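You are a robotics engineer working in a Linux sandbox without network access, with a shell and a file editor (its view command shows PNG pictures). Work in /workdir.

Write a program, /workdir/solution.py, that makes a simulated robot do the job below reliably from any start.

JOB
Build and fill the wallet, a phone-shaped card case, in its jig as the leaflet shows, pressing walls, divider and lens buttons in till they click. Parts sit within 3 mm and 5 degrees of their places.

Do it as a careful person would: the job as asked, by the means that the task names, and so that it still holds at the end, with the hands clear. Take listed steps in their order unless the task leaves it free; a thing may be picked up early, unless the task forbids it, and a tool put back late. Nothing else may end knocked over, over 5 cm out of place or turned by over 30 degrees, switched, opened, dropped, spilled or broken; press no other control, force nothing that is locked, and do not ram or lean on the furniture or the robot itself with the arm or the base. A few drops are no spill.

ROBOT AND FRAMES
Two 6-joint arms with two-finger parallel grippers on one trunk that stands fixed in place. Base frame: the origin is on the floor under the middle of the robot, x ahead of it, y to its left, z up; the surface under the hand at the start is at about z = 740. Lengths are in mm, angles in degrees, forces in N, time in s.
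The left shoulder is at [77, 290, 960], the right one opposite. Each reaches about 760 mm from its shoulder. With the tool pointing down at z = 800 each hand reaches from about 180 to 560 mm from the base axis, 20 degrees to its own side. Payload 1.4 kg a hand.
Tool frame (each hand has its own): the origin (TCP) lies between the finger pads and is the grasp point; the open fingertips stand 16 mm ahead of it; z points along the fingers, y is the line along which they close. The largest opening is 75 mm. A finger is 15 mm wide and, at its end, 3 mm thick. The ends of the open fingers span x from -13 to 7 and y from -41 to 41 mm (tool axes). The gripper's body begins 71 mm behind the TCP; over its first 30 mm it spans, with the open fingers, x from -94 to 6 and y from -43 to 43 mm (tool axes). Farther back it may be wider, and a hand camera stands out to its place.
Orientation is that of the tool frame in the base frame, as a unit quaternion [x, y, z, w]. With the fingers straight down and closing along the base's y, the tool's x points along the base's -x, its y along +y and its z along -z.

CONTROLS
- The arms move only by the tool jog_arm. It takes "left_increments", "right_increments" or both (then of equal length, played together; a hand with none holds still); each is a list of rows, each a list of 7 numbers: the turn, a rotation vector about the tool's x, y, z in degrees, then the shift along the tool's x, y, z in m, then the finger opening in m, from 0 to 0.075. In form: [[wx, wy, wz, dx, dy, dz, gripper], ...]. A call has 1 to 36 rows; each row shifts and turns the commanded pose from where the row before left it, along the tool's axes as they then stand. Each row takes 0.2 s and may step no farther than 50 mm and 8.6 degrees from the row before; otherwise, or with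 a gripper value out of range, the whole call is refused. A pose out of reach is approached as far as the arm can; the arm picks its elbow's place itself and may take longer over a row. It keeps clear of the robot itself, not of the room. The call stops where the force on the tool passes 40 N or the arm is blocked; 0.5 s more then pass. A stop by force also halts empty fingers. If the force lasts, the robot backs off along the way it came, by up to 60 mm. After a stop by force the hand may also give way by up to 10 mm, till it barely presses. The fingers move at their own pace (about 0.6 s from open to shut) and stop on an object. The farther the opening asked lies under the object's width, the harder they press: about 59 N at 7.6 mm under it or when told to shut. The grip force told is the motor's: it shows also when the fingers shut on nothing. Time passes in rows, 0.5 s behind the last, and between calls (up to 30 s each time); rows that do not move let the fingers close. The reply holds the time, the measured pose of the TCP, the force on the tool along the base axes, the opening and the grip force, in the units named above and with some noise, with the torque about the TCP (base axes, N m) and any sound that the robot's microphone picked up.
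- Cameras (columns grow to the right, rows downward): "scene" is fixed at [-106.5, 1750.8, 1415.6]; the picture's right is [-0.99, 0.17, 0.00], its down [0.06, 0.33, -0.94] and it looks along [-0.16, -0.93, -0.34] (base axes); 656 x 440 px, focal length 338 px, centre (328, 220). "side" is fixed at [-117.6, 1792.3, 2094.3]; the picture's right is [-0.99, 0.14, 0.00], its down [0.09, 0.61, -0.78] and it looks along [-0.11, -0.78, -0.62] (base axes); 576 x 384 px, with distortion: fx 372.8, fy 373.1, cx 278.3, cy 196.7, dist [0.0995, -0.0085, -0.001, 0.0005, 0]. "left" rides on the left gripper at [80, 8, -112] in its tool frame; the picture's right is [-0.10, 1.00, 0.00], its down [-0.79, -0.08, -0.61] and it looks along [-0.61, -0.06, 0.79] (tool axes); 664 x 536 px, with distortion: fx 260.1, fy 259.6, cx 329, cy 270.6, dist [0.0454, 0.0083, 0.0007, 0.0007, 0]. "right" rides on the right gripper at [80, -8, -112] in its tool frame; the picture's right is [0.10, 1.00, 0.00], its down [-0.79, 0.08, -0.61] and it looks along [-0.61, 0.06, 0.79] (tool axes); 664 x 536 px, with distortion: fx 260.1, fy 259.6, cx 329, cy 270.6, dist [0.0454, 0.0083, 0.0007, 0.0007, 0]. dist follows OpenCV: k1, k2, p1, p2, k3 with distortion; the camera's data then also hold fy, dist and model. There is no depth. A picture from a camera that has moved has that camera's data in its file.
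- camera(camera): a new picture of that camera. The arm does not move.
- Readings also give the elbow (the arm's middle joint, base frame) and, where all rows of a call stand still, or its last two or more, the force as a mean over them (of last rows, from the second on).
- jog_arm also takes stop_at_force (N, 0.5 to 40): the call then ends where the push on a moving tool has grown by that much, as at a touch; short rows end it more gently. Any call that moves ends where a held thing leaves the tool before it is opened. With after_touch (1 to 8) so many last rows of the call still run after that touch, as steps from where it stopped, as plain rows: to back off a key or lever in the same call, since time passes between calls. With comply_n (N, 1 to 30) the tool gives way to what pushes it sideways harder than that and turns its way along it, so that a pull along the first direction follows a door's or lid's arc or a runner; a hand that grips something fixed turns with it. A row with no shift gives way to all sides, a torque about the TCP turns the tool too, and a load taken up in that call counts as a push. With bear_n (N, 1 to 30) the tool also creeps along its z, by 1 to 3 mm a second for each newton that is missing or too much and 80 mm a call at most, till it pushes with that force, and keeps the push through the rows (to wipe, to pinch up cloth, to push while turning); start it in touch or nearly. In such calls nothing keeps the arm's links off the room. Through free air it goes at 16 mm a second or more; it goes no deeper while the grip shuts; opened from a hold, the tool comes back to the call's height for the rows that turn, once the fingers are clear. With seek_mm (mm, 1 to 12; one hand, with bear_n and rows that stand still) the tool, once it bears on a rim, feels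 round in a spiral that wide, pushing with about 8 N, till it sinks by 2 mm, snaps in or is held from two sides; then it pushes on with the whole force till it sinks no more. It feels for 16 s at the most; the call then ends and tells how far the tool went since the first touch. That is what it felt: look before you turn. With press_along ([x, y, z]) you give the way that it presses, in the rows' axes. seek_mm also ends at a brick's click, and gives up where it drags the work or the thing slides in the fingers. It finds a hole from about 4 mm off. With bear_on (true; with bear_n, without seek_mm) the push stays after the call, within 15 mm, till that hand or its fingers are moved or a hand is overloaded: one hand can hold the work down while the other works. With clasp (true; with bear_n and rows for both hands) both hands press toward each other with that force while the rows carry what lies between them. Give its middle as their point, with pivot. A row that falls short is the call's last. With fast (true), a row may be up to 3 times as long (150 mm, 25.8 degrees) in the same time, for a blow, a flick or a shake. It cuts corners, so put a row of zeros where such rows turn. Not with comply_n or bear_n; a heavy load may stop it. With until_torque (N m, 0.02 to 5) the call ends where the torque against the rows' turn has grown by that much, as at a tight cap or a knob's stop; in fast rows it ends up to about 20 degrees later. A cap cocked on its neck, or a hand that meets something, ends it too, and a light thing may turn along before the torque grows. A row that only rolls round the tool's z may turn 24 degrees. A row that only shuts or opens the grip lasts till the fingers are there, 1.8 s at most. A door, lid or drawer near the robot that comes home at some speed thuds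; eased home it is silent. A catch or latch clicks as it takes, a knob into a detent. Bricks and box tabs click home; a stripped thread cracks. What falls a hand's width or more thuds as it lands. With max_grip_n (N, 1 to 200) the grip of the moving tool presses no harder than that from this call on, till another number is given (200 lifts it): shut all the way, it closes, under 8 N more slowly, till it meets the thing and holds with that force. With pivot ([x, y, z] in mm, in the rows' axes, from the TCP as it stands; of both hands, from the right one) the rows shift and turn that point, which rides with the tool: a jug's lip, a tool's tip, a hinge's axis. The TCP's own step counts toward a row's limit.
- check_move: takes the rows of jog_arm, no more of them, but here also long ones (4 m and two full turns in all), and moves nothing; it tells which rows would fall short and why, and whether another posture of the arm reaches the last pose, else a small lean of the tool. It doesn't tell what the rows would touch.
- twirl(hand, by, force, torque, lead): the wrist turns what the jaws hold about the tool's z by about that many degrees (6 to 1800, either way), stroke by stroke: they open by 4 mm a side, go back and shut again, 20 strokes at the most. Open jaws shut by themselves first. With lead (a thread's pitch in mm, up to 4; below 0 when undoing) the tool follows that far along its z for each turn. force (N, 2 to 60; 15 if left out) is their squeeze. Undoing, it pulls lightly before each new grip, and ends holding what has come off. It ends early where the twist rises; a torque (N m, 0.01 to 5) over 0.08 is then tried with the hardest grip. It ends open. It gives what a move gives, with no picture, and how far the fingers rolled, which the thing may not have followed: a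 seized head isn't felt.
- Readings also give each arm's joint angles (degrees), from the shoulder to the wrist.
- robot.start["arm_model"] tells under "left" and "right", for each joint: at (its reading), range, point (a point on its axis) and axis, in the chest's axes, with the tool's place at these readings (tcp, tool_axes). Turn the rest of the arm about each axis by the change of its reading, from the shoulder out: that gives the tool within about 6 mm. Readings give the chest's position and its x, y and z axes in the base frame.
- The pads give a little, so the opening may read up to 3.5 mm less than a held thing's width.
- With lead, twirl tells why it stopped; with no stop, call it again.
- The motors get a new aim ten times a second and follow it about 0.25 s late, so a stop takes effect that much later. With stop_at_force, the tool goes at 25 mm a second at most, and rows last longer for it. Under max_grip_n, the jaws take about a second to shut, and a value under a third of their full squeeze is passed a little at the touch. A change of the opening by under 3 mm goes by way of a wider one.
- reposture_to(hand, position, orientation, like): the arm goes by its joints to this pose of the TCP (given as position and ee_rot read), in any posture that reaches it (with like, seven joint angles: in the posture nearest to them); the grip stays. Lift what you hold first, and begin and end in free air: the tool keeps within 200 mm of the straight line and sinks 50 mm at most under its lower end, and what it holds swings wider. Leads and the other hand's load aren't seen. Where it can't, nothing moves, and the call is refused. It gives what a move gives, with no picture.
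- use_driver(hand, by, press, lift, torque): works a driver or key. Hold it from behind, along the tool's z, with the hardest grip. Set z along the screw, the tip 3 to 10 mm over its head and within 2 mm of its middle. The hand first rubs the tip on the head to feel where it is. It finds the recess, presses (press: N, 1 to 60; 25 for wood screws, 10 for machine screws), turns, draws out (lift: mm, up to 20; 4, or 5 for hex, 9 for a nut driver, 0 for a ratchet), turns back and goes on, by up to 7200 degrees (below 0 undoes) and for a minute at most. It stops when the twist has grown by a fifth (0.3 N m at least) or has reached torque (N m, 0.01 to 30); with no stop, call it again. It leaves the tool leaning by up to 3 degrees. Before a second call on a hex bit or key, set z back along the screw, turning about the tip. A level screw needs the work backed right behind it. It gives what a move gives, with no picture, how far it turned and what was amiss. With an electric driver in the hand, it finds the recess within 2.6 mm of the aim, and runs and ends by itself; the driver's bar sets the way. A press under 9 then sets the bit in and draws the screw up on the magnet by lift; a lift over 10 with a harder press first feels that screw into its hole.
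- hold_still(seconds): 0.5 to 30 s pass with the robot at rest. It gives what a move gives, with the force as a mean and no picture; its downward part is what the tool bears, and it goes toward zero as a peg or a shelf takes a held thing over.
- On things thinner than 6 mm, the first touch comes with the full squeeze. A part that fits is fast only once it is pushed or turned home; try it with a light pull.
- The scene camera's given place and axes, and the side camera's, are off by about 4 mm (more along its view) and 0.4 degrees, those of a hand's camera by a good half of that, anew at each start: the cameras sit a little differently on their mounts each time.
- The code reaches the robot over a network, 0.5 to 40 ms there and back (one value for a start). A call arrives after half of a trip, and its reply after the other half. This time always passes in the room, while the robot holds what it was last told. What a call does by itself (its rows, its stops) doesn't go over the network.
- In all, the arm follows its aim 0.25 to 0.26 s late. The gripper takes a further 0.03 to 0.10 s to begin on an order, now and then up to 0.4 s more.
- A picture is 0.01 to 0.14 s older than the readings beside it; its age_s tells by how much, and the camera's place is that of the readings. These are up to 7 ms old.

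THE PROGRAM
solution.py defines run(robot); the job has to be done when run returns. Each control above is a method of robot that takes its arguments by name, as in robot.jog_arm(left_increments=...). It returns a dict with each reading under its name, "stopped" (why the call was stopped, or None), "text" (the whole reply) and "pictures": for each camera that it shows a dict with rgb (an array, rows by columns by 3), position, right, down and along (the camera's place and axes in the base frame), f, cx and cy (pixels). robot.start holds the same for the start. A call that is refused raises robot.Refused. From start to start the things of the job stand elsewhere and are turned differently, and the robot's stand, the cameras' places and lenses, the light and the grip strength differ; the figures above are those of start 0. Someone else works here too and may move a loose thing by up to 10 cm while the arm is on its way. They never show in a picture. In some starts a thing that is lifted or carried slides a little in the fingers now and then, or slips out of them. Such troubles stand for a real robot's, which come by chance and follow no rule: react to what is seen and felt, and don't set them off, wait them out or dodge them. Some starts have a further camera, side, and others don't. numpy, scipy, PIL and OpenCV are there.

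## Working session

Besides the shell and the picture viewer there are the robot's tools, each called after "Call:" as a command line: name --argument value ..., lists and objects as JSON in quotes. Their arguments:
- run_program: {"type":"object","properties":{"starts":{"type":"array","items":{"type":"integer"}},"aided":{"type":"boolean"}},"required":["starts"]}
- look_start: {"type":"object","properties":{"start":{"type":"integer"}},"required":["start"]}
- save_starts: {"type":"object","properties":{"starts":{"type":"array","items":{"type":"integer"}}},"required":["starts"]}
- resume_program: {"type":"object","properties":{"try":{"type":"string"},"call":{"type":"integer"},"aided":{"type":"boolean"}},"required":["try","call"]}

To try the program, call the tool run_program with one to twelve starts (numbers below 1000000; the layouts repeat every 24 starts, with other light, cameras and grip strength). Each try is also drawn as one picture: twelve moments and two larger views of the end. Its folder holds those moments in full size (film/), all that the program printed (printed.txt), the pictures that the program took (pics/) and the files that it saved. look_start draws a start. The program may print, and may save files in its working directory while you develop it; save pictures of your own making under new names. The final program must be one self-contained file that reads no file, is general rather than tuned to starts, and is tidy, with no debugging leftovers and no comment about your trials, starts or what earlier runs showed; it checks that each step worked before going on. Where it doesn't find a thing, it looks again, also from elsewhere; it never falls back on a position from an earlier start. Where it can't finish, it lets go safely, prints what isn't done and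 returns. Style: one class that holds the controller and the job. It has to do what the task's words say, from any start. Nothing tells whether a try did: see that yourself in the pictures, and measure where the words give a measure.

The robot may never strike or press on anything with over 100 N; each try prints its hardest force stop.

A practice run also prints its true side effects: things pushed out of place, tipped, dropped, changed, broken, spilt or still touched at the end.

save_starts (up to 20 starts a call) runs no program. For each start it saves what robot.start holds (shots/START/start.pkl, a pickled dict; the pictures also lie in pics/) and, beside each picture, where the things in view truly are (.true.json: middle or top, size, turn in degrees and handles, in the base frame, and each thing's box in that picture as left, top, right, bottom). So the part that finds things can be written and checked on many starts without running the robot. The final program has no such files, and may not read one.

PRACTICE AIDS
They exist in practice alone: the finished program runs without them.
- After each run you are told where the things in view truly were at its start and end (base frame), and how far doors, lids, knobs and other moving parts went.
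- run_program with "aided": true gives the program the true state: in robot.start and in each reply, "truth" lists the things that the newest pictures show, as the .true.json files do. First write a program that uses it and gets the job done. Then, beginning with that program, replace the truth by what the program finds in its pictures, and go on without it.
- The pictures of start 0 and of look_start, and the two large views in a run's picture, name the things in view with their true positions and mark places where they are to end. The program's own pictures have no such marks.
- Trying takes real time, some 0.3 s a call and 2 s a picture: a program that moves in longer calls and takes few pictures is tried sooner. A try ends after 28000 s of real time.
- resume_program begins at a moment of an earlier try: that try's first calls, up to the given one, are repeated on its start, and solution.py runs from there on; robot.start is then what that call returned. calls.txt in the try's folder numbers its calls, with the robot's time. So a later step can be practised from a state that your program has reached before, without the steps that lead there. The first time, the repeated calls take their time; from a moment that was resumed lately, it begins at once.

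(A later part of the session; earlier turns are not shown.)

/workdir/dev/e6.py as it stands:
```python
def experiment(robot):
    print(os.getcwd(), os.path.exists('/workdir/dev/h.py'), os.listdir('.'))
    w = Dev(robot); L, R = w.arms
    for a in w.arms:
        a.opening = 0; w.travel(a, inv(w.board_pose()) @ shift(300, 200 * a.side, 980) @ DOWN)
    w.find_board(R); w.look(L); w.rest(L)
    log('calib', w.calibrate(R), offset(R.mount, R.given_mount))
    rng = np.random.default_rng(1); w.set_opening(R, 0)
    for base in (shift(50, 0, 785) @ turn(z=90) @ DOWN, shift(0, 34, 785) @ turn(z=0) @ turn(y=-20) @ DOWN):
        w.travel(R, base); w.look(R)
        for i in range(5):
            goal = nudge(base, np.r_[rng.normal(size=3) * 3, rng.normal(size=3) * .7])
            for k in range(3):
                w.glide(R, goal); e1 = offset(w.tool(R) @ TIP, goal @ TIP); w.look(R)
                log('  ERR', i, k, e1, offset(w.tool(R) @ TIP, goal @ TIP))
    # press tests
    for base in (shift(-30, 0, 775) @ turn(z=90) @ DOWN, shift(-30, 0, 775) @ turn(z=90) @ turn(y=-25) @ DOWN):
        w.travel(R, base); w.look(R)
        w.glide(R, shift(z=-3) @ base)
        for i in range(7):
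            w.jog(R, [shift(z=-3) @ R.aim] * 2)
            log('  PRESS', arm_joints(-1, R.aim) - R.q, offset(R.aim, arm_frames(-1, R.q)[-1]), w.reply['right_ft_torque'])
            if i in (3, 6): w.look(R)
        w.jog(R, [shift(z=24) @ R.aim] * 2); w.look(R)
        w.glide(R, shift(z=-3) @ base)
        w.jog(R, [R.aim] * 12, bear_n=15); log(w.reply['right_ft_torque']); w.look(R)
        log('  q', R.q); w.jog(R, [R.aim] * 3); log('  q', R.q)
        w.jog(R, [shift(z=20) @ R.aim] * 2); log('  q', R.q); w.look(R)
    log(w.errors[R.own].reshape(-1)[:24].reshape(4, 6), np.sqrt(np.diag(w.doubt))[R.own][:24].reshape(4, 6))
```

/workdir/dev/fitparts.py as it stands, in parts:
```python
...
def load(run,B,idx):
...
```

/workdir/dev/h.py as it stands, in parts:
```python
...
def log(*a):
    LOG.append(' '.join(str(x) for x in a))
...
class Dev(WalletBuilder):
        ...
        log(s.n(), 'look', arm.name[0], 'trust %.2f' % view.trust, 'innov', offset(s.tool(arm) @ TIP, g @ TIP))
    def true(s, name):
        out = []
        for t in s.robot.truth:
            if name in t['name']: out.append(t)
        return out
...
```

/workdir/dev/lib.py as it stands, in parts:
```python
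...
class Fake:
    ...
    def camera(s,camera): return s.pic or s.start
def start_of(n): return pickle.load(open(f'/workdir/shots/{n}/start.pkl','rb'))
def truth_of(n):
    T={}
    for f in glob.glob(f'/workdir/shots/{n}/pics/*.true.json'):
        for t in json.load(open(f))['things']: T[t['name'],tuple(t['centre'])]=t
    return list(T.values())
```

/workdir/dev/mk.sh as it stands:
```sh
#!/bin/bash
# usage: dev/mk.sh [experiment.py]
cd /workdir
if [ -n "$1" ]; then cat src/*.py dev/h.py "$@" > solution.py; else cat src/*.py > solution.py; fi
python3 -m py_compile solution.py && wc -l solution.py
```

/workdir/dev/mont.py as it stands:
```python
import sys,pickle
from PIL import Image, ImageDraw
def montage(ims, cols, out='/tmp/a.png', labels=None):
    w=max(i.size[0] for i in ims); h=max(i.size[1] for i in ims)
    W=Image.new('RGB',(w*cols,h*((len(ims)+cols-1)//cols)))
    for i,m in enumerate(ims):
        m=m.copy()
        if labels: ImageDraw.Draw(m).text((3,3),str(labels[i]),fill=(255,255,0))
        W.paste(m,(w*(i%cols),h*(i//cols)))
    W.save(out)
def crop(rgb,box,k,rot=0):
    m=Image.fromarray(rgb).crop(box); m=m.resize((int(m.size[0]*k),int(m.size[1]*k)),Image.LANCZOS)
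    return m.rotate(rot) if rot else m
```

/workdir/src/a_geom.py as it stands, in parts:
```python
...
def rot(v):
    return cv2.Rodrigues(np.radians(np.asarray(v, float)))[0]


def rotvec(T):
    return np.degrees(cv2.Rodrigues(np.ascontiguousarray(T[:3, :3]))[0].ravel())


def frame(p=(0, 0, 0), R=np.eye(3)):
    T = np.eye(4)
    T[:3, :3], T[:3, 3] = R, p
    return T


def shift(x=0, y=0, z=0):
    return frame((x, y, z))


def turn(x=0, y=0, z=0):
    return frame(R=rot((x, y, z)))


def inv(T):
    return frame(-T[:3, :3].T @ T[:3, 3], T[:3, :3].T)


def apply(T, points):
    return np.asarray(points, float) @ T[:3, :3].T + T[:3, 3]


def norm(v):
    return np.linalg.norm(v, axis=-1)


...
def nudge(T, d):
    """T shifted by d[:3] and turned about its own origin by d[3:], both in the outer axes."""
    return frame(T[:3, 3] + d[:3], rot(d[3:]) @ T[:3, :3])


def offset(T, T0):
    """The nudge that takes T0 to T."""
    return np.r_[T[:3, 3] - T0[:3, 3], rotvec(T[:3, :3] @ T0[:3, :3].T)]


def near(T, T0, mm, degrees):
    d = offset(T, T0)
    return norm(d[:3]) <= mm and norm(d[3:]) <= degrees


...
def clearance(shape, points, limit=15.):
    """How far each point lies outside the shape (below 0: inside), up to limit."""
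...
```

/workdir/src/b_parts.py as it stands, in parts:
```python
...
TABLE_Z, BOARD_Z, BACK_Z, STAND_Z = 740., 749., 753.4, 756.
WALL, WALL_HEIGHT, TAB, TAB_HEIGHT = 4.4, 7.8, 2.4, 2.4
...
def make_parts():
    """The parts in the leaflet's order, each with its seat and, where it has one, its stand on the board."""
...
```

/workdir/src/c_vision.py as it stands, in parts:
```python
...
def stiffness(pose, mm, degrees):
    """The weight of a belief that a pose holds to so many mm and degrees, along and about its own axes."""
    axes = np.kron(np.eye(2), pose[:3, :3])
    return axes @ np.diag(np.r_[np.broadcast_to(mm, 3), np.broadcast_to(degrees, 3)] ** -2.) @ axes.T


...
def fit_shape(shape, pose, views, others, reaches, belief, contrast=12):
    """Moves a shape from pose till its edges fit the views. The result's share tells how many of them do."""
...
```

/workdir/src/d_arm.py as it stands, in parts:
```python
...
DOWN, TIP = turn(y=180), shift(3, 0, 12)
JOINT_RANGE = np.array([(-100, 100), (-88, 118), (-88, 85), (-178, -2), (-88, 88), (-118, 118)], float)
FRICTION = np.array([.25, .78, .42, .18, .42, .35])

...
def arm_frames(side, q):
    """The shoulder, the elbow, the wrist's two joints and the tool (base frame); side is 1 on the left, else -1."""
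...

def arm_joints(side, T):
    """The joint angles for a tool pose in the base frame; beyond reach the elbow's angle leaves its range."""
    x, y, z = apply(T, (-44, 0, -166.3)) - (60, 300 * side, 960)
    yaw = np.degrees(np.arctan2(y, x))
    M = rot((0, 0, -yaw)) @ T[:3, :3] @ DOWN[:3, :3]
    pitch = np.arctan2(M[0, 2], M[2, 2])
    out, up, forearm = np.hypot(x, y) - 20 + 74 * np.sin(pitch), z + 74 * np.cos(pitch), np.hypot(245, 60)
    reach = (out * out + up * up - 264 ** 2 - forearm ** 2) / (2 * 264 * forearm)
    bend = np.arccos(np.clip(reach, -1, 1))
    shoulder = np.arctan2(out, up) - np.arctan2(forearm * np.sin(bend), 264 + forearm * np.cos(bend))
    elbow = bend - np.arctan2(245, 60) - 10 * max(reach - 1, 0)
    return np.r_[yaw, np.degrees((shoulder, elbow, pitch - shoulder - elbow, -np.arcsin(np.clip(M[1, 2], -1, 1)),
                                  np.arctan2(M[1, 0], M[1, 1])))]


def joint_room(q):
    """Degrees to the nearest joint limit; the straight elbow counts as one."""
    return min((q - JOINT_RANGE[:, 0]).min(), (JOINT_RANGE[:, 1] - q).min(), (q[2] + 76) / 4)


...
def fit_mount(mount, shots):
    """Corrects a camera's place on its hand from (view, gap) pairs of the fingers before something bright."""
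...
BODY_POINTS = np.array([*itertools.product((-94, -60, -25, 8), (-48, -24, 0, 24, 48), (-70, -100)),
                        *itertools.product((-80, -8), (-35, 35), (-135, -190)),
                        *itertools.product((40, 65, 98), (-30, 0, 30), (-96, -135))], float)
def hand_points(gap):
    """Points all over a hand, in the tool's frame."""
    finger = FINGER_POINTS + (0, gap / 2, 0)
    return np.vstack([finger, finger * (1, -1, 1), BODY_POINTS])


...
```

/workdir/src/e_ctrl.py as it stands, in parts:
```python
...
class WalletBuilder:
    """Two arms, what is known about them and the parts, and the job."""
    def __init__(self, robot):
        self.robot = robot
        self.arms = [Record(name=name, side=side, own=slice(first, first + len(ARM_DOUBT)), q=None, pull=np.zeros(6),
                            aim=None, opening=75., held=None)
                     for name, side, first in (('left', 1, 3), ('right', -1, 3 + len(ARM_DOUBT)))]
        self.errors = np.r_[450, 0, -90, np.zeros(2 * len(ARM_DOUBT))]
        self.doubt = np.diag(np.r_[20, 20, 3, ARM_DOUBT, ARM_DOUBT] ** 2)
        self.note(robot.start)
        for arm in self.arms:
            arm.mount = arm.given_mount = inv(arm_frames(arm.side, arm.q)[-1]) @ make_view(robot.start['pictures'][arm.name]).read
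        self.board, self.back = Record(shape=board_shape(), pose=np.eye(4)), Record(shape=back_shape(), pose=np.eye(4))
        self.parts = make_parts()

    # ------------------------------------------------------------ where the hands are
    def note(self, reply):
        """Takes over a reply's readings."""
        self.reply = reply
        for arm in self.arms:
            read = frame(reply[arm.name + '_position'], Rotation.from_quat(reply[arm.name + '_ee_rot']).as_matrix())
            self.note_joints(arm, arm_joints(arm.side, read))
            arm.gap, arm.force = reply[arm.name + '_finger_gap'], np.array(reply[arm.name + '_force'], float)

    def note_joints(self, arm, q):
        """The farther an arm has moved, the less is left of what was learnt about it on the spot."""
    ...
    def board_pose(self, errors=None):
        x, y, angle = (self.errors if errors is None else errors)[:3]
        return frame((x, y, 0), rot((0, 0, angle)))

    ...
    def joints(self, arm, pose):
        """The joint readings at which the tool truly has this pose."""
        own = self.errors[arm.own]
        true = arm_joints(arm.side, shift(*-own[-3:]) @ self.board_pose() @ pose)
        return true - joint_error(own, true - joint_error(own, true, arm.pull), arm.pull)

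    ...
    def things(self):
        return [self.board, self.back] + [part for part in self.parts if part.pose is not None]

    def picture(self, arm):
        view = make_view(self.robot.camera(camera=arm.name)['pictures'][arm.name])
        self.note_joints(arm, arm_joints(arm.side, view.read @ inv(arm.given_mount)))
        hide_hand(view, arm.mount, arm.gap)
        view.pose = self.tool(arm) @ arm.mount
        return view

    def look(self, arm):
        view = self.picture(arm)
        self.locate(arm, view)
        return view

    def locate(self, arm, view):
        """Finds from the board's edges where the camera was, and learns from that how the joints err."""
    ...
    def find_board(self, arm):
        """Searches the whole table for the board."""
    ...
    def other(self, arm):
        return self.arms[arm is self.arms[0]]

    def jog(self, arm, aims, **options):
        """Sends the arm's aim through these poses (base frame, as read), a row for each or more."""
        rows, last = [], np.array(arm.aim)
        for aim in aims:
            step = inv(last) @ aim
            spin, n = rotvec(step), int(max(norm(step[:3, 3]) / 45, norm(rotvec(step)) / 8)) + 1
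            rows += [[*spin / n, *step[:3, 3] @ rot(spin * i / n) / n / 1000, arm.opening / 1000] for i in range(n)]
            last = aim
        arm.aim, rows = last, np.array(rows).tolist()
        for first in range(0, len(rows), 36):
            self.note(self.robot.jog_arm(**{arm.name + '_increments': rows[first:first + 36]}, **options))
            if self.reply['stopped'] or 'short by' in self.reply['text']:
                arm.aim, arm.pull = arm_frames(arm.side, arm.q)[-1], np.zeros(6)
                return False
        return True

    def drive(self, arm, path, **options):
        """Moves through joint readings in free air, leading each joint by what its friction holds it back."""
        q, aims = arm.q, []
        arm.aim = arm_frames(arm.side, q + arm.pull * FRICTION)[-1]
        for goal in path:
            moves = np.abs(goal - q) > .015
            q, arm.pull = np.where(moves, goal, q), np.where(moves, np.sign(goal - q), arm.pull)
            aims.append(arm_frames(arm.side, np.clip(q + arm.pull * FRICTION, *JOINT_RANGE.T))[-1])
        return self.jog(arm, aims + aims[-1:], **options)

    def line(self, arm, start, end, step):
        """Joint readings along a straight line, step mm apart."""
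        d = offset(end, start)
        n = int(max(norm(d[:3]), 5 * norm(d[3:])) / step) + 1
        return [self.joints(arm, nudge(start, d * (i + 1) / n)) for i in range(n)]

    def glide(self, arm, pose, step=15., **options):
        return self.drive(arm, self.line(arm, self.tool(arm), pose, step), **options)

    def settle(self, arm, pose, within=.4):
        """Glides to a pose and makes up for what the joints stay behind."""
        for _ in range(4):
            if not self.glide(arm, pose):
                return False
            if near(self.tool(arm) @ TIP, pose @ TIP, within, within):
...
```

```bash
cd /workdir && python3 -c "
import pickle,numpy as np
np.set_printoptions(suppress=True,linewidth=200,precision=2)
for s in (3,4,5):
    O=pickle.load(open(f'runs/009_start{s}/out.pkl','rb')); S,C=pickle.load(open(f'runs/009_start{s}/calls.pkl','rb'))
    Q=np.array([c[2]['right_joint angles'] for c in C[1:]])[:,[0,1,3,4,5,6]]; Q=(Q-[0,0,90,90,90,0])*[1,1,1,1,-1,-1]
    P=np.array([c[2]['right_position'] for c in C[1:]])
    tags=np.array([o[0] for o in O]); cmd=np.array([o[1] for o in O])
    r=Q[tags=='ramp']
    if s<5: print((r[1:]-r[1]).T); print((P[1:18]-P[1]).T)
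    print('ik-j',(np.array([o[2] for o in O])-Q).std(0))
    for t in ('d2','d4','side'):
        e=(cmd-Q)[tags==t]; print(s,t,e.mean(0),e.std(0))
"
```

```text
[[ 0.   0.   0.   0.   0.   0.   0.   0.1  0.2  0.2  0.3  0.3  0.3  0.4  0.4  0.5  0.5]
 [ 0.   0.   0.1  0.2  0.2  0.6  0.6  0.6  0.8  0.7  0.8  0.8  0.8  0.8  0.9  1.   1. ]
 [ 0.   0.6  0.6  0.6  0.7  0.8  0.9  0.9  0.9  0.9  0.9  0.9  0.9  1.4  1.4  1.4  1.4]
 [ 0.  -0.1 -0.1 -0.1 -0.2  0.2  0.2  0.2  0.5  0.5  0.5  0.5  0.5  0.3  0.3  0.6  0.6]
 [ 0.   0.   0.   0.2  0.2  0.6  0.6  0.5  0.7  0.7  0.7  1.   1.   1.   0.9  1.1  1.1]
 [ 0.   0.   0.1  0.5  0.5  0.6  0.5  0.5  0.5  0.5  0.5  1.   1.   1.   1.   1.   1. ]]
[[  0.   -2.2  -2.1  -2.5  -3.5  -6.6  -6.8  -7.2  -9.3  -9.3  -9.4 -10.1 -10.2 -12.3 -12.7 -14.7 -14.6]
 [  0.   -1.   -0.9  -1.2  -1.1  -2.   -1.6  -1.   -0.9  -0.7  -0.2   0.    0.1  -1.1  -0.7  -0.6  -0.6]
 [  0.   -2.4  -3.   -3.7  -4.3  -7.8  -7.8  -7.8  -9.   -8.9  -9.2 -10.1 -10.  -12.5 -12.8 -13.7 -13.6]]
ik-j [0.04 0.06 0.1  0.07 0.06 0.06]
3 d2 [-0.02 -0.21  0.06 -0.18 -0.07 -0.04] [0.07 0.11 0.2  0.22 0.1  0.16]
3 d4 [ 0.03 -0.2   0.09 -0.13 -0.06 -0.06] [0.09 0.14 0.06 0.17 0.06 0.05]
3 side [0.28 0.56 0.33 0.   0.23 0.2 ] [0.1  0.06 0.2  0.15 0.13 0.07]
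[[0.  0.  0.  0.  0.1 0.2 0.3 0.3 0.3 0.4 0.4 0.5 0.6 0.6 0.6 0.6 0.7]
 [0.  0.  0.3 0.3 0.3 0.3 0.4 0.4 0.5 0.7 0.7 0.9 0.8 1.1 1.1 1.1 1.1]
 [0.  0.  0.1 0.6 0.6 0.7 0.6 0.7 0.6 0.6 0.7 0.7 0.7 0.8 0.8 0.8 0.8]
 [0.  0.1 0.1 0.  0.1 0.1 0.5 0.5 0.5 0.6 0.6 0.8 0.8 0.9 0.9 0.9 1.1]
 [0.  0.  0.  0.  0.4 0.4 0.4 0.4 0.7 0.7 0.7 0.7 0.7 0.7 0.7 1.  1. ]
 [0.  0.  0.  0.  0.4 0.4 0.5 0.5 0.6 0.6 0.6 0.6 0.6 0.7 0.7 0.7 0.8]]
[[  0.    0.   -1.2  -3.9  -5.1  -5.5  -7.5  -7.6  -8.   -9.   -9.3 -10.8 -10.9 -12.5 -12.7 -13.3 -14.1]
 [  0.    0.   -0.4  -1.5  -0.4  -0.2   0.1   0.    0.4   0.6   0.7   0.7   0.9   0.3   0.7   1.4   1.2]
 [  0.   -0.1  -2.8  -5.1  -5.   -5.1  -6.1  -6.1  -7.1  -8.   -8.4  -9.8  -9.7 -11.7 -11.7 -12.  -12.1]]
ik-j [0.03 0.05 0.08 0.08 0.06 0.06]
4 d2 [-0.02 -0.39  0.15 -0.19  0.16  0.06] [0.05 0.14 0.24 0.09 0.09 0.09]
4 d4 [ 0.01 -0.37  0.12 -0.3   0.03  0.04] [0.08 0.12 0.12 0.14 0.07 0.12]
4 side [ 0.16  0.27  0.5  -0.28  0.38  0.16] [0.02 0.15 0.15 0.2  0.04 0.08]
ik-j [0.04 0.05 0.07 0.07 0.06 0.08]
5 d2 [ 0.07 -0.34  0.2  -0.19 -0.07 -0.07] [0.07 0.15 0.18 0.17 0.1  0.09]
5 d4 [ 0.01 -0.27  0.33 -0.4  -0.03  0.03] [0.06 0.16 0.19 0.1  0.12 0.1 ]
5 side [ 0.22  0.56  0.28 -0.04  0.06  0.14] [0.04 0.14 0.15 0.14 0.11 0.08]
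```

```bash
cd /workdir
python3 - <<'E'
s=open('/workdir/src/d_arm.py').read()
s=s.replace("FRICTION = np.array([.25, .78, .42, .18, .42, .35])",
"""FRICTION = np.array([.2, .75, .3, .15, .25, .22])    # how far a joint trails its aim, in degrees
SCATTER = np.array([.07, .13, .15, .14, .09, .1])    # how surely it stops, in degrees
SPRING = np.radians([80, 80, 80, 10, 10, 10])        # N m for each degree that it is held back""")
s=s.replace('''def arm_joints(side, T):''','''def arm_jacobian(side, q, point):
    """How a point of the tool's frame shifts and the tool turns for a degree of each joint (base frame)."""
    shoulder, elbow, pitch, wrist, tool = arm_frames(side, q)
    axes = np.array([(0, 0, 1), shoulder[:3, 1], elbow[:3, 1], pitch[:3, 1], pitch[:3, 0], wrist[:3, 2]])
    pivots = np.array([(60, 300 * side, 960), shoulder[:3, 3], elbow[:3, 3], pitch[:3, 3], wrist[:3, 3], wrist[:3, 3]])
    return np.c_[np.radians(np.cross(axes, apply(tool, point) - pivots)), axes].T


def read_joints(side, angles, position):
    """The joint readings in this file's signs, refined by the finer reading of the tool's place."""
    q = (np.delete(np.array(angles, float), 2) - (0, 0, 90, 90, 90, 0)) * (-side, 1, 1, 1, side, side)
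    J = arm_jacobian(side, q, (0, 0, 0))[:3]
    return q + J.T @ np.linalg.solve(J @ J.T + 3 * np.eye(3), position - arm_frames(side, q)[-1][:3, 3])


def arm_joints(side, T):''')
open('/workdir/src/d_arm.py','w').write(s)

s=open('/workdir/src/e_ctrl.py').read()
s=s.replace('''            read = frame(reply[arm.name + '_position'], Rotation.from_quat(reply[arm.name + '_ee_rot']).as_matrix())
            self.note_joints(arm, arm_joints(arm.side, read))
''','''            self.note_joints(arm, read_joints(arm.side, reply[arm.name + '_joint angles'], reply[arm.name + '_position']))
''')
s=s.replace("aim=None, opening=75., held=None)","lag=np.zeros(6), opening=75., held=None)")
s=s.replace('''        for arm in self.arms:
            arm.mount = arm''','''        for arm in self.arms:
            arm.aim = arm.q
            arm.mount = arm''')
a=s.index('    def jog(self'); 
s=s[:a]+'''    def jog(self, arm, aims, **options):
        """Sends the arm's aim through these joint angles, a row or more for each. False where it was stopped."""
        rows, last = [], arm_frames(arm.side, arm.aim)[-1]
        for arm.aim in aims:
            pose = arm_frames(arm.side, arm.aim)[-1]
            step, last = inv(last) @ pose, pose
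            spin, n = rotvec(step), int(max(norm(step[:3, 3]) / 45, norm(rotvec(step)) / 8)) + 1
            rows += [[*spin / n, *step[:3, 3] @ rot(spin * i / n) / n / 1000, arm.opening / 1000] for i in range(n)]
        for first in range(0, len(rows), 36):
            self.note(self.robot.jog_arm(**{arm.name + '_increments': np.array(rows[first:first + 36]).tolist()}, **options))
            if self.reply['stopped'] or 'short by' in self.reply['text']:
                arm.aim, arm.pull, arm.lag = arm.q, np.zeros(6), np.zeros(6)
                return False
        return True

    def drive(self, arm, path, **options):
        """Moves through joint readings in free air, leading each joint by what holds it back."""
        q, aims, moved = arm.q, [arm.aim], np.zeros(6, bool)
        for goal in path:
            moves = np.abs(goal - q) > .04
            q, arm.pull, moved = np.where(moves, goal, q), np.where(moves, np.sign(goal - q), arm.pull), moved | moves
            aims.append(np.where(moves, np.clip(q + arm.pull * FRICTION + arm.lag, *JOINT_RANGE.T), aims[-1]))
        if not self.jog(arm, aims[1:] + aims[-1:], **options):
            return False
        arm.lag = arm.lag + moved * np.clip(q - arm.q, -.8, .8) / 2
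        return True

    def line(self, arm, start, end, step):
        """Joint readings along a straight line, step mm apart."""
        d = offset(end, start)
        n = int(max(norm(d[:3]), 5 * norm(d[3:])) / step) + 1
        return [self.joints(arm, nudge(start, d * (i + 1) / n)) for i in range(n)]

    def glide(self, arm, pose, step=12., **options):
        return self.drive(arm, self.line(arm, self.tool(arm), pose, step), **options)

    def settle(self, arm, pose, within, point=TIP[:3, 3], tries=6):
        """Brings a point of the tool to where pose has it, within so many mm along the board's axes and degrees
        about them. The joints stick and slip, so only those that are off are sent again, each with a run-up."""
        to_board = np.kron(np.eye(2), self.board_pose()[:3, :3].T)
        for attempt in range(tries + 1):
            miss = offset(pose @ shift(*point), self.tool(arm) @ shift(*point)) / within
            if np.abs(miss).max() < 1 or attempt == tries:
                return np.abs(miss).max() < 1
            J = to_board @ arm_jacobian(arm.side, arm.q, point) / np.array(within)[:, None]
            choices = []
            for used in list(itertools.product((0, 1), repeat=6))[1:]:
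                change = np.linalg.solve((J * used).T @ (J * used) + .02 * np.eye(6), (J * used).T @ miss)
                choices.append((4 * norm(miss - J @ change) ** 2 + ((J * used * SCATTER) ** 2).sum(), used, change))
            _, used, change = min(choices, key=lambda choice: choice[0])
            way = np.where(np.abs(J[2] * within[2]) > 1.2, -np.sign(J[2]), np.where(change < 0, -1, 1))
            run_up = way * used * np.maximum(.45, change * way)
            if not self.drive(arm, [arm.q + change - run_up * share for share in (1, 1, .6, .25, 0)]):
                return False

    def set_opening(self, arm, opening, **options):
        arm.opening = float(np.clip(opening, 0, 75))
        return self.jog(arm, [arm.aim], **options)

    def push(self, arm, newtons, point):
        """What to add to the aim for a point of the tool to press straight down with this force."""
        return -np.degrees(arm_jacobian(arm.side, arm.q, point)[2]) * newtons / 1000 / SPRING

    # ------------------------------------------------------------ keeping clear

    def body(self, arm, gap=None):
        """Points on the hand and on what it holds, in the tool's frame."""
        points = hand_points(arm.gap if gap is None else gap)
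        return points if arm.held is None else np.vstack([points, apply(arm.hold, arm.held.shape.points[::6])])

    def room(self, points, but=()):
        """How far these points stay from the table, the leaflet and the things on the table."""
        least = min(points[:, 2].min() - TABLE_Z, 15.)
        for thing in self.things() + self.scenery:
            if not any(thing is t for t in but):
                least = min(least, clearance(thing.shape, apply(inv(thing.pose), points)).min())
        return least

    def route(self, arm, pose):
        """Joint readings for the way to a pose: up, over everything, and down."""
        start, goal, points = self.tool(arm), self.joints(arm, pose), self.body(arm)
        n = int(max(np.abs(goal - arm.q).max() / 7.5, norm(pose[:3, 3] - start[:3, 3]) / 40)) + 1
        over = [self.tool(arm, arm.q + (goal - arm.q) * i / n) for i in range(n + 1)]
        over = [shift(z=max(0, SAFE_Z - apply(T, points)[:, 2].min())) @ T for T in over]
        up, down = self.line(arm, start, over[0], 20), self.line(arm, over[-1], pose, 15)
        return up + [self.joints(arm, T) for T in over] + [self.joints(arm, over[-1])] + down

    def travel(self, arm, pose):
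        arm.aim, arm.lag = arm.q + arm.pull * FRICTION, np.zeros(6)
        return self.drive(arm, self.route(arm, pose))

    def rest(self, arm):
        pose = inv(self.board_pose()) @ shift(250, 340 * arm.side, 960) @ DOWN
        if not near(self.tool(arm), pose, 40, 20):
            self.travel(arm, pose)

    def calibrate(self, arm):
        """Finds the fingertips in the hand's camera, against the white back."""
        arm.opening = 60.
        self.travel(arm, shift(-12, -10, 800) @ turn(z=90) @ turn(y=-15) @ DOWN)
        shots = [(self.look(arm), arm.gap)]
        self.set_opening(arm, 10)
        shots.append((self.picture(arm), arm.gap))
        arm.mount, share = fit_mount(arm.given_mount, shots)
        self.locate(arm, shots[1][0])
        return share

    # ------------------------------------------------------------ choosing a grasp

    def strain(self, arm, pose):
        """How unwelcome a tool pose is to the arm; infinite where it can't get there or 30 mm above."""
        room = min(joint_room(self.joints(arm, shift(z=z) @ pose)) for z in (0, 30))
        return np.inf if room < 2.5 else 30 / room

    def crowding(self, part, pose, gap):
        """How unwelcome it is that the hand comes down to this pose so near to other things."""
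        points = apply(pose, hand_points(gap))
        fingers, body = points[:-len(BODY_POINTS)], points[-len(BODY_POINTS):]
        room = min(self.room(np.vstack([fingers, fingers + (0, 0, 3), fingers + (0, 0, 8)]), [part]), self.room(body) - 6)
        return np.inf if room < 0 else 4 * max(0, 1 - room / 2.5) ** 2

    def plan(self, part, goals, arms=None):
        """The best way to take a part so that the same grasp can put it at one of the goals."""
        options = []
        for arm, (hold, width, cost) in itertools.product(arms or self.arms, holds(part)):
            pick = part.pose @ inv(hold)
            cost += self.strain(arm, pick) + awkward(pick)
            if cost < np.inf:
                placings = [(self.strain(arm, goal @ inv(hold)) + awkward(goal @ inv(hold)), goal) for goal in goals]
                options += [Record(arm=arm, hold=hold, width=width, pick=pick, goal=goal, cost=cost + more)
                            for more, goal in sorted(placings, key=lambda p: p[0])[:3] if more < np.inf]
        best = None
        for option in sorted(options, key=lambda o: o.cost):
            if best and option.cost >= best.cost:
                break
            crowding, option.opening = min((self.crowding(part, option.pick, option.width + spare) + more, option.width + spare)
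                                           for spare, more in ((11, 0), (6, 1.5)))
            option.cost += crowding + self.crowding(part, option.goal @ inv(option.hold), option.width + 1)
            if option.cost < (best.cost if best else np.inf):
                best = option
        return best

    # ------------------------------------------------------------ taking

    def refit(self, part, views, mm, degrees, reaches=(5, 3.5, 2.5, 1.8, 1.3, 1.2)):
        """Fits a part to the views about its known pose, which is trusted to so many mm and degrees."""
        others = [t for t in self.things() if t is not part]
        return fit_shape(part.shape, part.pose, views, others, reaches, stiffness(part.pose, mm, degrees))
'''
s=s.replace("        self.parts = make_parts()\n","        self.parts, self.scenery = make_parts(), []\n")
open('/workdir/src/e_ctrl.py','w').write(s)
E
cat > src/d_grasp.py <<'E'


# ---------------------------------------------------------------- grasps

SAFE_Z = 795.


def pinches(part):
    """Where the fingertips may hold a part: (x, y, height of their ends, turn about z, width, cost)."""
    if part.kind == 'insert':
        return [(0, y, 2, 90, 36.1, abs(y) / 8) for y in (-8, 0, 8)] + [(-2, 0, 2, 0, 58.1, .5)]
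    if part.kind == 'pin':
        return [(0, 0, .2, 0, 10, 0)]
    if part.kind == 'sim':
        return [(0, 0, -.7, 0, 15, 0), (0, .5, -.7, 90, 25, .5)]
    if part.kind == 'card':
        return [(x, 0, -1.2, 0, 54, abs(x) / 8) for x in (-15, 0, 15)]
    if part.kind == 'cover':
        return [(56, 0, 5, 90, 26, 0), (56, 0, 5, 0, 54, 1)]
    if part.kind == 'lens':
        return [(0, 0, 2, angle, 16.9, 0) for angle in range(0, 180, 15)]
    half, inner = part.shape.hi[0], 14.3 if 'grey' in part.name else WALL / 2
    return [(x, (inner - WALL / 2) / 2, z, 0, inner + WALL / 2, (x / 10) ** 2 + z / 2)
            for x in np.arange(-40, 41, 8) if abs(x) < half - 12 for z in (2.2, 3.8)]


def tool_at(x, y, z, angle, tilt):
    """The tool pose with the fingers' lower ends at a point; tilt leans the hand toward its camera."""
    lift = 4 * (np.cos(np.radians(tilt)) + abs(np.sin(np.radians(tilt))))
    return shift(x, y, z + lift) @ turn(z=angle) @ turn(y=-tilt) @ DOWN @ inv(TIP)


def holds(part):
    """The poses that the part may have in the tool's frame, with their widths and costs."""
    return [(inv(tool_at(x, y, z, angle + flip, tilt)), width, cost)
            for x, y, z, angle, width, cost in pinches(part) for flip in (0, 180) for tilt in np.arange(-30, 46, 7.5)]


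def awkward(pose):
    """How unwelcome a tool pose's lean is."""
    tilt, roll = np.degrees(np.arcsin(np.clip((-pose[2, 0], pose[2, 1]), -1, 1)))
    return np.inf if pose[2, 2] > -.6 else (tilt / 20) ** 2 + (roll / 15) ** 2
E
python3 - <<'E'
s=open('/workdir/dev/h.py').read()
s=s.replace("    def true(s, name):",'''    def settle(s, arm, pose, within, point=TIP[:3, 3], **k):
        n = s.n(); ok = super().settle(arm, pose, within, point, **k)
        log('   settle', ok, s.n() - n, offset(s.tool(arm) @ shift(*point), pose @ shift(*point)))
        return ok
    def refit(s, part, views, *a, **k):
        f = super().refit(part, views, *a, **k)
        log('   refit', part.name, 'share %.2f n %d' % (f.share, f.count), 'moved', offset(f.pose, part.pose), 'to seat', offset(f.pose, part.seat))
        return f
    def keep(s, name):
        r = s.robot; s.robot = None
        pickle.dump((s.__dict__, len(r.calls) + getattr(s, 'before', 0)), open(name + '.pkl', 'wb')); s.robot = r
        log('KEEP', name, len(r.calls) + getattr(s, 'before', 0))
    def load(s, path):
        r = s.robot; d, n = pickle.load(open(path, 'rb')); s.__dict__.update(d); s.robot = r; s.before = n
    def true(s, name):''')
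open('/workdir/dev/h.py','w').write(s)
E
cat > dev/e8.py <<'E'
def startup(w):
    L, R = w.arms
    for a in w.arms:
        a.opening = 0; w.travel(a, inv(w.board_pose()) @ shift(300, 200 * a.side, 980) @ DOWN)
    w.find_board(R); w.look(L)
    for a in w.arms:
        w.rest(w.other(a)); log('calib', w.calibrate(a), offset(a.mount, a.given_mount))
FINE = np.array((.35, .35, .7, 1, 1, .5))
def take(w, part, mm=(3, 3, .2), deg=(.3, .3, 4), grip=20):
    o = w.plan(part, [part.seat]); a = o.arm; w.rest(w.other(a))
    log('PLAN', part.name, a.name, o.width, o.opening, round(o.cost, 1), 'hold', rotvec(o.hold), w.joints(a, o.pick), w.joints(a, o.goal @ inv(o.hold)))
    a.opening = o.opening; w.travel(a, shift(z=15) @ o.pick)
    part.landmark = False; v = w.look(a); part.pose = w.refit(part, [v], mm, deg).pose
    pick = part.pose @ inv(o.hold)
    w.glide(a, pick, 5); w.look(a); w.settle(a, pick, np.array((1, 1, .6, 1.5, 1.5, 1.5)))
    w.set_opening(a, 0, max_grip_n=grip)
    v = w.look(a); part.pose = w.refit(part, [v], (2, 2, .2), (.5, .5, 3)).pose
    a.held, a.hold = part, inv(w.tool(a)) @ part.pose; log('   hold vs plan', offset(a.hold, o.hold))
    return a
def inhand(w, a):
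    part = a.held; part.pose = w.tool(a) @ a.hold; v = w.look(a); part.pose = w.tool(a) @ a.hold
    part.pose = w.refit(part, [v], (1, 1, .3), (1, 1, 1)).pose; a.hold = inv(w.tool(a)) @ part.pose
def check(w, a, part):
    a.held = None; w.glide(a, shift(z=20) @ w.tool(a)); v = w.look(a); part.pose = part.seat
    part.pose = w.refit(part, [v], (2, 2, 1), (3, 3, 3)).pose; log('TRUE', w.true(part.name.split()[0]))
def experiment(robot):
    w = Dev(robot); startup(w); w.keep('k0')
    for part, h in zip(w.parts[:4], (3.6, 2.3, 2.7, 2.7)):
        a = take(w, part); w.glide(a, shift(z=20) @ w.tool(a)); inhand(w, a)
        w.travel(a, shift(z=10) @ part.seat @ inv(a.hold)); inhand(w, a)
        w.glide(a, shift(z=h + .5) @ part.seat @ inv(a.hold), 4)
        for i in range(2):
            inhand(w, a); w.settle(a, shift(z=h) @ part.seat @ inv(a.hold), FINE, a.hold[:3, 3])
        inhand(w, a); w.keep('k_' + part.name.split()[0])
        if part.kind == 'insert':
            aim = a.aim
            for f in (2, 4, 7):
                w.jog(a, [aim + w.push(a, f, a.hold[:3, 3])] * 2); inhand(w, a)
            w.jog(a, [aim])
        w.set_opening(a, a.gap + 6); check(w, a, part)
E
dev/mk.sh dev/e8.py && cat > /tmp/t.py <<'E'
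exec(open('dev/lib.py').read())
for n in range(24):
    w=WalletBuilder(Fake(start_of(n))); w.errors[:2]=[t for t in truth_of(n) if 'board' in t['name']][0]['centre'][:2]
    out=[];t0=time.time()
    for p in w.parts:
        if p.pose is not None:
            o=w.plan(p,[p.seat])
            out.append(f"{p.name[:3]}:{o.arm.name[0]}{o.width:.0f}/{-np.degrees(np.arcsin(o.pick[2,0])):.0f}/{o.cost:.0f}" if o else p.name[:3]+':NONE')
        p.pose=p.seat
    print(n,w.errors[:2],*out,round(time.time()-t0,1))
E
python3 /tmp/t.py
```

```text
1025 solution.py
0 [525.  55.] ins:NONE eje:NONE gre:NONE red:NONE yel:NONE pur:NONE cov:r26/30/9 0.5
1 [425. -95.] ins:NONE eje:NONE gre:NONE red:NONE yel:NONE pur:NONE cov:r26/8/4 1.1
2 [525. -95.] ins:NONE eje:NONE gre:NONE red:NONE yel:NONE pur:NONE cov:r26/23/7 0.8
3 [375. -45.] ins:NONE eje:NONE gre:NONE red:NONE yel:NONE pur:NONE cov:r26/8/3 1.1
4 [525. -95.] ins:NONE eje:NONE gre:NONE red:NONE yel:NONE pur:NONE cov:r26/23/7 0.8
5 [375. -45.] ins:NONE eje:NONE gre:NONE red:NONE yel:NONE pur:NONE cov:r26/8/3 1.0
6 [425. 105.] ins:NONE eje:NONE gre:NONE red:NONE yel:NONE pur:NONE cov:r26/15/6 0.9
7 [475. -45.] ins:NONE eje:NONE gre:NONE red:NONE yel:NONE pur:NONE cov:r26/15/5 0.9
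8 [525.  55.] ins:NONE eje:NONE gre:NONE red:NONE yel:NONE pur:NONE cov:r26/30/9 0.5
9 [525.   5.] ins:NONE eje:NONE gre:NONE red:NONE yel:NONE pur:NONE cov:r26/23/8 0.5
10 [425. 105.] ins:NONE eje:NONE gre:NONE red:NONE yel:NONE pur:NONE cov:r26/15/6 0.9
11 [475.  55.] ins:NONE eje:NONE gre:NONE red:NONE yel:NONE pur:NONE cov:r26/23/7 0.7
12 [475.   5.] ins:NONE eje:NONE gre:NONE red:NONE yel:NONE pur:NONE cov:r26/15/6 0.7
13 [375.  55.] ins:NONE eje:NONE gre:NONE red:NONE yel:NONE pur:NONE cov:r26/8/4 1.1
14 [375.  55.] ins:NONE eje:NONE gre:NONE red:NONE yel:NONE pur:NONE cov:r26/8/4 1.1
15 [375. -95.] ins:NONE eje:NONE gre:NONE red:NONE yel:NONE pur:NONE cov:r26/8/3 1.2
16 [375. 105.] ins:NONE eje:NONE gre:NONE red:NONE yel:NONE pur:NONE cov:r26/8/4 1.1
17 [425. -95.] ins:NONE eje:NONE gre:NONE red:NONE yel:NONE pur:NONE cov:r26/8/4 1.1
18 [375. -45.] ins:NONE eje:NONE gre:NONE red:NONE yel:NONE pur:NONE cov:r26/8/3 1.0
19 [425.  55.] ins:NONE eje:NONE gre:NONE red:NONE yel:NONE pur:NONE cov:r26/15/5 0.9
20 [525.  55.] ins:NONE eje:NONE gre:NONE red:NONE yel:NONE pur:NONE cov:r26/30/9 0.5
21 [475. -45.] ins:NONE eje:NONE gre:NONE red:NONE yel:NONE pur:NONE cov:r26/15/5 0.8
22 [425.   5.] ins:NONE eje:NONE gre:NONE red:NONE yel:NONE pur:NONE cov:r26/8/4 0.9
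23 [375.  55.] ins:NONE eje:NONE gre:NONE red:NONE yel:NONE pur:NONE cov:r26/8/4 1.1
```

```bash
cd /workdir && python3 - <<'E'
s=open('src/e_ctrl.py').read()
s=s.replace("option.cost += crowding + self.crowding(part, option.goal @ inv(option.hold), option.width + 1)",
"""placing = shift(z=DROP.get(part.kind, 0)) @ option.goal @ inv(option.hold)
            option.cost += crowding + self.crowding(part, placing, option.width + 1)""")
open('src/e_ctrl.py','w').write(s)
s=open('src/d_grasp.py').read()
s=s.replace("SAFE_Z = 795.\n","SAFE_Z = 795.\nDROP = {'insert': 1.5, 'pin': 2, 'sim': 2.8, 'card': 3.5}    # how far over its seat a part may be let go\n")
open('src/d_grasp.py','w').write(s)
E
dev/mk.sh dev/e8.py; python3 /tmp/t.py | awk '!s[$2 $3]++'
```

```text
1027 solution.py
0 [525.  55.] ins:l58/38/15 eje:l10/23/9 gre:l25/23/10 red:l25/30/11 yel:r54/38/17 pur:r54/38/17 cov:r26/30/9 0.3
1 [425. -95.] ins:r36/8/7 eje:r10/0/4 gre:r15/0/5 red:r15/0/5 yel:r54/0/4 pur:r54/0/4 cov:r26/8/4 0.4
2 [525. -95.] ins:NONE eje:r10/8/6 gre:r15/8/7 red:r25/15/8 yel:r54/0/6 pur:r54/-7/7 cov:r26/23/7 0.3
3 [375. -45.] ins:r36/8/6 eje:r10/0/4 gre:r15/0/5 red:r15/8/5 yel:r54/0/4 pur:r54/0/4 cov:r26/8/3 0.4
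6 [425. 105.] ins:l36/0/7 eje:l10/8/5 gre:l15/8/5 red:l15/8/5 yel:l54/15/7 pur:r54/30/10 cov:r26/15/6 0.4
7 [475. -45.] ins:r36/38/14 eje:r10/8/5 gre:r15/8/6 red:r15/8/7 yel:r54/8/6 pur:r54/8/6 cov:r26/15/5 0.3
9 [525.   5.] ins:l58/45/18 eje:r10/15/8 gre:r25/23/9 red:r25/23/10 yel:r54/30/13 pur:r54/30/12 cov:r26/23/8 0.3
11 [475.  55.] ins:l58/23/11 eje:l10/15/7 gre:l15/15/7 red:l25/23/8 yel:r54/30/11 pur:r54/30/10 cov:r26/23/7 0.3
12 [475.   5.] ins:l58/30/13 eje:r10/8/6 gre:r15/8/7 red:r15/15/8 yel:r54/15/8 pur:r54/23/8 cov:r26/15/6 0.3
13 [375.  55.] ins:l58/8/7 eje:l10/8/5 gre:l15/8/5 red:l15/8/5 yel:r54/8/5 pur:r54/8/5 cov:r26/8/4 0.4
15 [375. -95.] ins:r36/8/5 eje:r10/0/4 gre:r15/0/4 red:r15/0/5 yel:r54/0/4 pur:r54/0/4 cov:r26/8/3 0.4
16 [375. 105.] ins:l58/8/6 eje:l10/0/5 gre:l15/0/5 red:l15/0/5 yel:l54/15/6 pur:r54/23/7 cov:r26/8/4 0.4
19 [425.  55.] ins:l58/15/8 eje:l10/8/6 gre:l15/8/6 red:l15/8/6 yel:r54/15/7 pur:r54/15/7 cov:r26/15/5 0.4
22 [425.   5.] ins:l58/23/10 eje:r10/8/5 gre:r15/8/6 red:r15/8/6 yel:r54/8/5 pur:r54/8/6 cov:r26/8/4 0.4
```

Call:
run_program --starts '[3]' --aided true

```text
start 3: the program ran to its end; ended at 73 s after 53 calls; force stops 0; side effects: none; picture: runs/010_start3/film.png
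truly, at the start (base frame, mm): sim pocket insert middle [459.0, -45.0, 759.0], turned 0.0 degrees; red sim card middle [287.0, 10.0, 756.0], turned -90.0 degrees; green sim card middle [287.0, -45.0, 756.0], turned -90.0 degrees; orange eject pin middle [287.0, -103.0, 757.0], turned -90.0 degrees; yellow travel card middle [283.0, -295.0, 756.0], turned -90.0 degrees; purple travel card middle [363.0, -295.0, 756.0], turned -90.0 degrees; blue wallet cover middle [455.0, -248.0, 761.0], turned -90.0 degrees; long wall strip middle [229.0, 49.0, 751.0], turned -175.0 degrees; long wall strip middle [407.0, 278.0, 751.0], turned -54.0 degrees; white end wall middle [465.0, 31.0, 753.0], turned -130.0 degrees; grey end wall middle [229.0, -92.0, 748.0], turned -51.0 degrees; divider strip middle [479.0, 261.0, 753.0], turned 159.0 degrees; black lens button middle [217.0, -207.0, 745.0], turned 160.0 degrees; black lens button middle [347.0, -410.0, 745.0], turned -74.0 degrees; slotted wallet back middle [375.0, -45.0, 751.0], turned -90.0 degrees; wallet parts board middle [375.0, -45.0, 748.0], turned -90.0 degrees
truly, at the end (base frame, mm): sim pocket insert middle [375.0, -100.0, 754.0], turned -90.0 degrees; red sim card middle [287.0, 10.0, 756.0], turned -90.0 degrees; green sim card middle [287.0, -45.0, 756.0], turned -90.0 degrees; orange eject pin middle [287.0, -103.0, 757.0], turned -90.0 degrees; yellow travel card middle [283.0, -295.0, 756.0], turned -90.0 degrees; purple travel card middle [363.0, -295.0, 756.0], turned -90.0 degrees; blue wallet cover middle [455.0, -248.0, 761.0], turned -90.0 degrees; long wall strip middle [229.0, 49.0, 751.0], turned -175.0 degrees; long wall strip middle [407.0, 278.0, 751.0], turned -54.0 degrees; white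 end wall middle [465.0, 31.0, 753.0], turned -130.0 degrees; grey end wall middle [229.0, -92.0, 748.0], turned -51.0 degrees; divider strip middle [479.0, 261.0, 753.0], turned 159.0 degrees; wallet parts board middle [375.0, -45.0, 748.0], turned -90.0 degrees; slotted wallet back middle [375.0, -45.0, 751.0], turned -90.0 degrees; wallet leaflet middle [671.0, -105.0, 873.0], turned -97.0 degrees
Traceback (most recent call last):
  File "solution.py", line 982, in run
    experiment(p)
    ~~~~~~~~~~^^^
  File "solution.py", line 1016, in experiment
    a = take(w, part); w.glide(a, shift(z=20) @ w.tool(a)); inhand(w, a)
  File "solution.py", line 997, in take
    o = w.plan(part, [part.seat]); a = o.arm; w.rest(w.other(a))
                                       ^^^^^
AttributeError: 'NoneType' object has no attribute 'arm'

calls 53 real 75 s in calls 69 s
```

```bash
cd /workdir && cut -c1-200 runs/010_start3/log.txt | grep -E 'PLAN|settle|refit|hold|TRUE|KEEP|calib|max_grip|rror|stop|short' | sed 's/  */ /g; s/TRUE.*centre/TRUE/' | head -70
```

```text
calib 1.0 [ 0.27 2.43 1.8 0.12 -0.08 -0.19]
calib 0.9705882352941176 [-3.63 1.69 -0.01 -0.05 -0.06 -0.04]
KEEP k0 14
PLAN insert right 36.1 47.1 5.7 hold [ 123.4 -123.4 -8.09] [ 35.25 56.47 -22.79 -39.27 6.57 54.5 ] [ 31.15 37.98 13.36 -58.95 -3.41 -31.02]
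 refit insert share 0.87 n 316 moved [ 0.18 -0.01 0.04 0.03 -0.15 0.09] to seat [-53.82 83.99 5.24 -0.1 -0.14 90.09]
 settle True 3 [ 0.09 -0.24 -0.57 -0.37 0.08 0.01]
22 jog r 1 {'max_grip_n': 20} tip [ 1.14 82.67 761.71] F [ 0.1 -0.9 1.1] gap 35.8 18.2 
 refit insert share 0.84 n 253 moved [ 0.29 -2.13 0.06 -0.14 -0.17 -0.11] to seat [-53.53 81.86 5.3 -0.34 -0.15 89.98]
 hold vs plan [-0.5 -0.07 -0.74 0.41 -0.17 0.18]
 refit insert share 0.84 n 256 moved [ 0.1 -0.02 0.08 -0.21 -0.18 0.04] to seat [-52.26 80.23 22.42 -0.92 -0.03 90. ]
 refit insert share 0.78 n 241 moved [-0.01 -0.05 -0.01 -0.02 0.08 -0.06] to seat [-1.41 2.73 14.04 0.51 0.33 -0.27]
 refit insert share 0.73 n 221 moved [-0.02 -0.04 0.03 -0.06 0.05 -0.02] to seat [ 0.07 0.94 5.45 -0. -0.02 -0. ]
 settle False 6 [-1.31 2.47 -0.02 0.61 0.27 0.22]
 refit insert share 0.79 n 249 moved [ 0. -0.07 0.08 -0.06 0.05 0.09] to seat [-1.52 2.27 3.94 0.6 0.3 0.38]
 settle True 6 [-0.19 -0.24 -0.45 -0.08 0.12 0.07]
 refit insert share 0.82 n 258 moved [-0.02 -0.2 0.14 -0.15 0.04 0. ] to seat [-1.01 -0.61 3.39 -0.2 0.26 0.25]
KEEP k_insert 43
 refit insert share 0.80 n 253 moved [ 0.07 0.28 -0.16 -0.08 -0.14 -0.16] to seat [-0.74 -1. 3. -0.4 0. 0.09]
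 refit insert share 0.81 n 254 moved [-0.15 0.17 -0.09 0.15 -0.03 0.02] to seat [-0.68 -0.85 2.7 -0.27 -0.05 0.1 ]
 refit insert share 0.80 n 252 moved [ 0.02 0.14 -0.04 0.09 0.03 -0.03] to seat [-0.67 -0.78 2.47 -0.17 -0.03 0.13]
 refit insert share 0.67 n 224 moved [ 0.69 -0.86 0.62 -0.98 0.12 0.02] to seat [ 0.69 -0.86 0.62 -0.98 0.12 0.02]
TRUE': [375.0, -100.0, 754.0], 'size': [36.0, 58.0, 6.0], 'yaw': -90.0, 'tilt': 0, 'foot_top_z': [751.0, 757.0]}]
AttributeError: 'NoneType' object has no attribute 'arm'
```

```bash
cd /workdir && sed -n '/^26 /,$p' runs/010_start3/log.txt | grep -vE 'refit|TRUE' | cut -c1-130 | sed 's/  */ /g' | head -32; cat > dev/sheet.py <<'E'
import sys,glob,numpy as np
exec(open('/workdir/dev/mont.py').read())
run=sys.argv[1]; ids=sys.argv[2].split(','); box=eval(sys.argv[3]) if len(sys.argv)>3 else (210,130,450,330); k=float(sys.argv[4]) if len(sys.argv)>4 else 1.8
ims=[]
for i in ids:
    f=glob.glob(f'/workdir/runs/{run}*/pics/{int(i):03d}_*.png')[0]
    ims.append(crop(((np.array(Image.open(f).convert('RGB'))/255.)**.8*255).astype(np.uint8),box,k))
montage(ims,max(1,min(len(ims),int(1400//ims[0].size[0]))),labels=ids)
E
python3 dev/sheet.py 010 16,23,27,42+0 2>/dev/null; ls runs/010_start3/pics | grep png | tr '\n' ' '
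```

```text
26 jog r 20 tip [ 52.19 2.7 770.52] F [-0.3 0.4 1.4] gap 35.8 18.1 
27 look r trust 0.79 innov [ 0.66 -0.2 -0.4 0.13 -0.08 -0.04]
28 jog r 4 tip [ 54.32 0.49 761.51] F [ 1.2 -0.1 1. ] gap 35.8 18.0 
29 look r trust 0.81 innov [-0.02 0.13 -0.1 -0.02 0.02 0.07]
30 jog r 6 tip [ 54.51 -0.75 759.12] F [-1.3 -0.3 1.6] gap 35.8 18.4 
31 jog r 6 tip [ 53.68 -0.12 761.21] F [-0.2 -1.7 0.6] gap 35.8 18.6 
32 jog r 6 tip [ 53.28 -0.86 760.39] F [-1. -0.5 0.2] gap 35.8 18.8 
33 jog r 6 tip [ 54.84 -1.13 759.3 ] F [-1.7 -1.6 0.4] gap 35.8 18.5 
34 jog r 6 tip [ 54.46 -0.19 759.23] F [-0.9 -0.7 -0.1] gap 35.8 18.5 
35 jog r 6 tip [ 52.7 2.2 759.97] F [-1. 0.1 1.5] gap 35.8 18.6 
 settle False 6 [-1.31 2.47 -0.02 0.61 0.27 0.22]
36 look r trust 0.81 innov [-0.36 -0.23 0.11 -0. -0.03 0.05]
37 jog r 6 tip [ 53.41 0.82 759.21] F [ 0.6 -0.8 0.8] gap 35.8 18.5 
38 jog r 6 tip [ 54.58 1.22 761. ] F [0.2 0.8 0.4] gap 35.8 19.0 
39 jog r 6 tip [ 54.18 -0.97 761.05] F [-0.4 -0.5 0.4] gap 35.8 18.5 
40 jog r 6 tip [ 53.5 -0.33 759.44] F [-1.1 -1.3 0.9] gap 35.8 18.4 
41 jog r 6 tip [ 53.08 -0.13 759.07] F [-1.1 0.3 1.3] gap 35.8 18.3 
42 jog r 6 tip [ 53.8 -0.38 759.45] F [0. 0.1 0.2] gap 35.8 18.3 
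 settle True 6 [-0.19 -0.24 -0.45 -0.08 0.12 0.07]
43 look r trust 0.80 innov [-0.66 -0.29 -0.08 -0. 0.06 0.08]
KEEP k_insert 43
44 jog r 2 tip [ 53.36 -1.51 758.88] F [0.7 0.3 2.5] gap 35.8 18.1 
45 look r trust 0.78 innov [ 0.11 0.18 0.09 0.01 0.04 -0.02]
46 jog r 2 tip [ 53.77 -1.45 758.69] F [-1.1 -0.2 4.3] gap 35.8 19.0 
47 look r trust 0.79 innov [-0.12 0.07 0.17 0.02 0.03 0.01]
48 jog r 2 tip [ 53.5 -1.86 758.25] F [-0.9 0.3 5.8] gap 35.8 18.2 
49 look r trust 0.78 innov [-0.06 0.09 0.15 0.02 0.03 -0.03]
50 jog r 1 tip [ 52.84 -1.66 759.7 ] F [-1.9 -0.1 0.6] gap 35.8 18.4 
51 jog r 1 tip [ 55.19 -1.94 760.11] F [-1.6 -0.4 0.5] gap 41.7 0.1 
52 jog r 3 tip [ 56.19 -2.63 781.14] F [-1. -0.6 -0.6] gap 41.7 0.0 
53 look r trust 0.73 innov [ 0.72 0.05 0.03 -0.04 -0.06 -0.08]
Traceback (most recent call last):
000_left.png 000_right.png 000_scene.png 000_side.png 004_right.png 005_left.png 009_left.png 011_left.png 015_right.png 018_right.png 020_right.png 023_right.png 029_right.png 031_right.png 034_right.png 036_right.png 045_right.png 054_right.png 056_right.png 058_right.png 060_right.png 065_right.png 
```

```bash
cd /workdir && grep -c camera runs/010_start3/calls.txt; grep camera runs/010_start3/calls.txt | cut -d' ' -f1 | tr '\n' ' '; ls runs/010_start3/pics/*.png | wc -l; cat runs/010_start3/pics/065_right.json | head -c 400; ls runs/008_start3/pics/*.png | wc -l;  grep -c camera runs/008_start3/calls.txt
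```

```text
18
3 4 7 9 12 14 16 18 23 25 27 29 36 43 45 47 49 53 22
{"position": [278.1, -105.1, 892.7], "right": [-0.1075, 0.9942, -0.0089], "down": [0.6919, 0.0811, 0.7174], "along": [0.714, 0.071, -0.6966], "f": 260.1, "cx": 329.0, "cy": 270.6, "fy": 259.6, "dist": [0.0454, 0.0083, 0.0007, 0.0007, 0], "model": "radial", "age_s": 0.038}52
48
```

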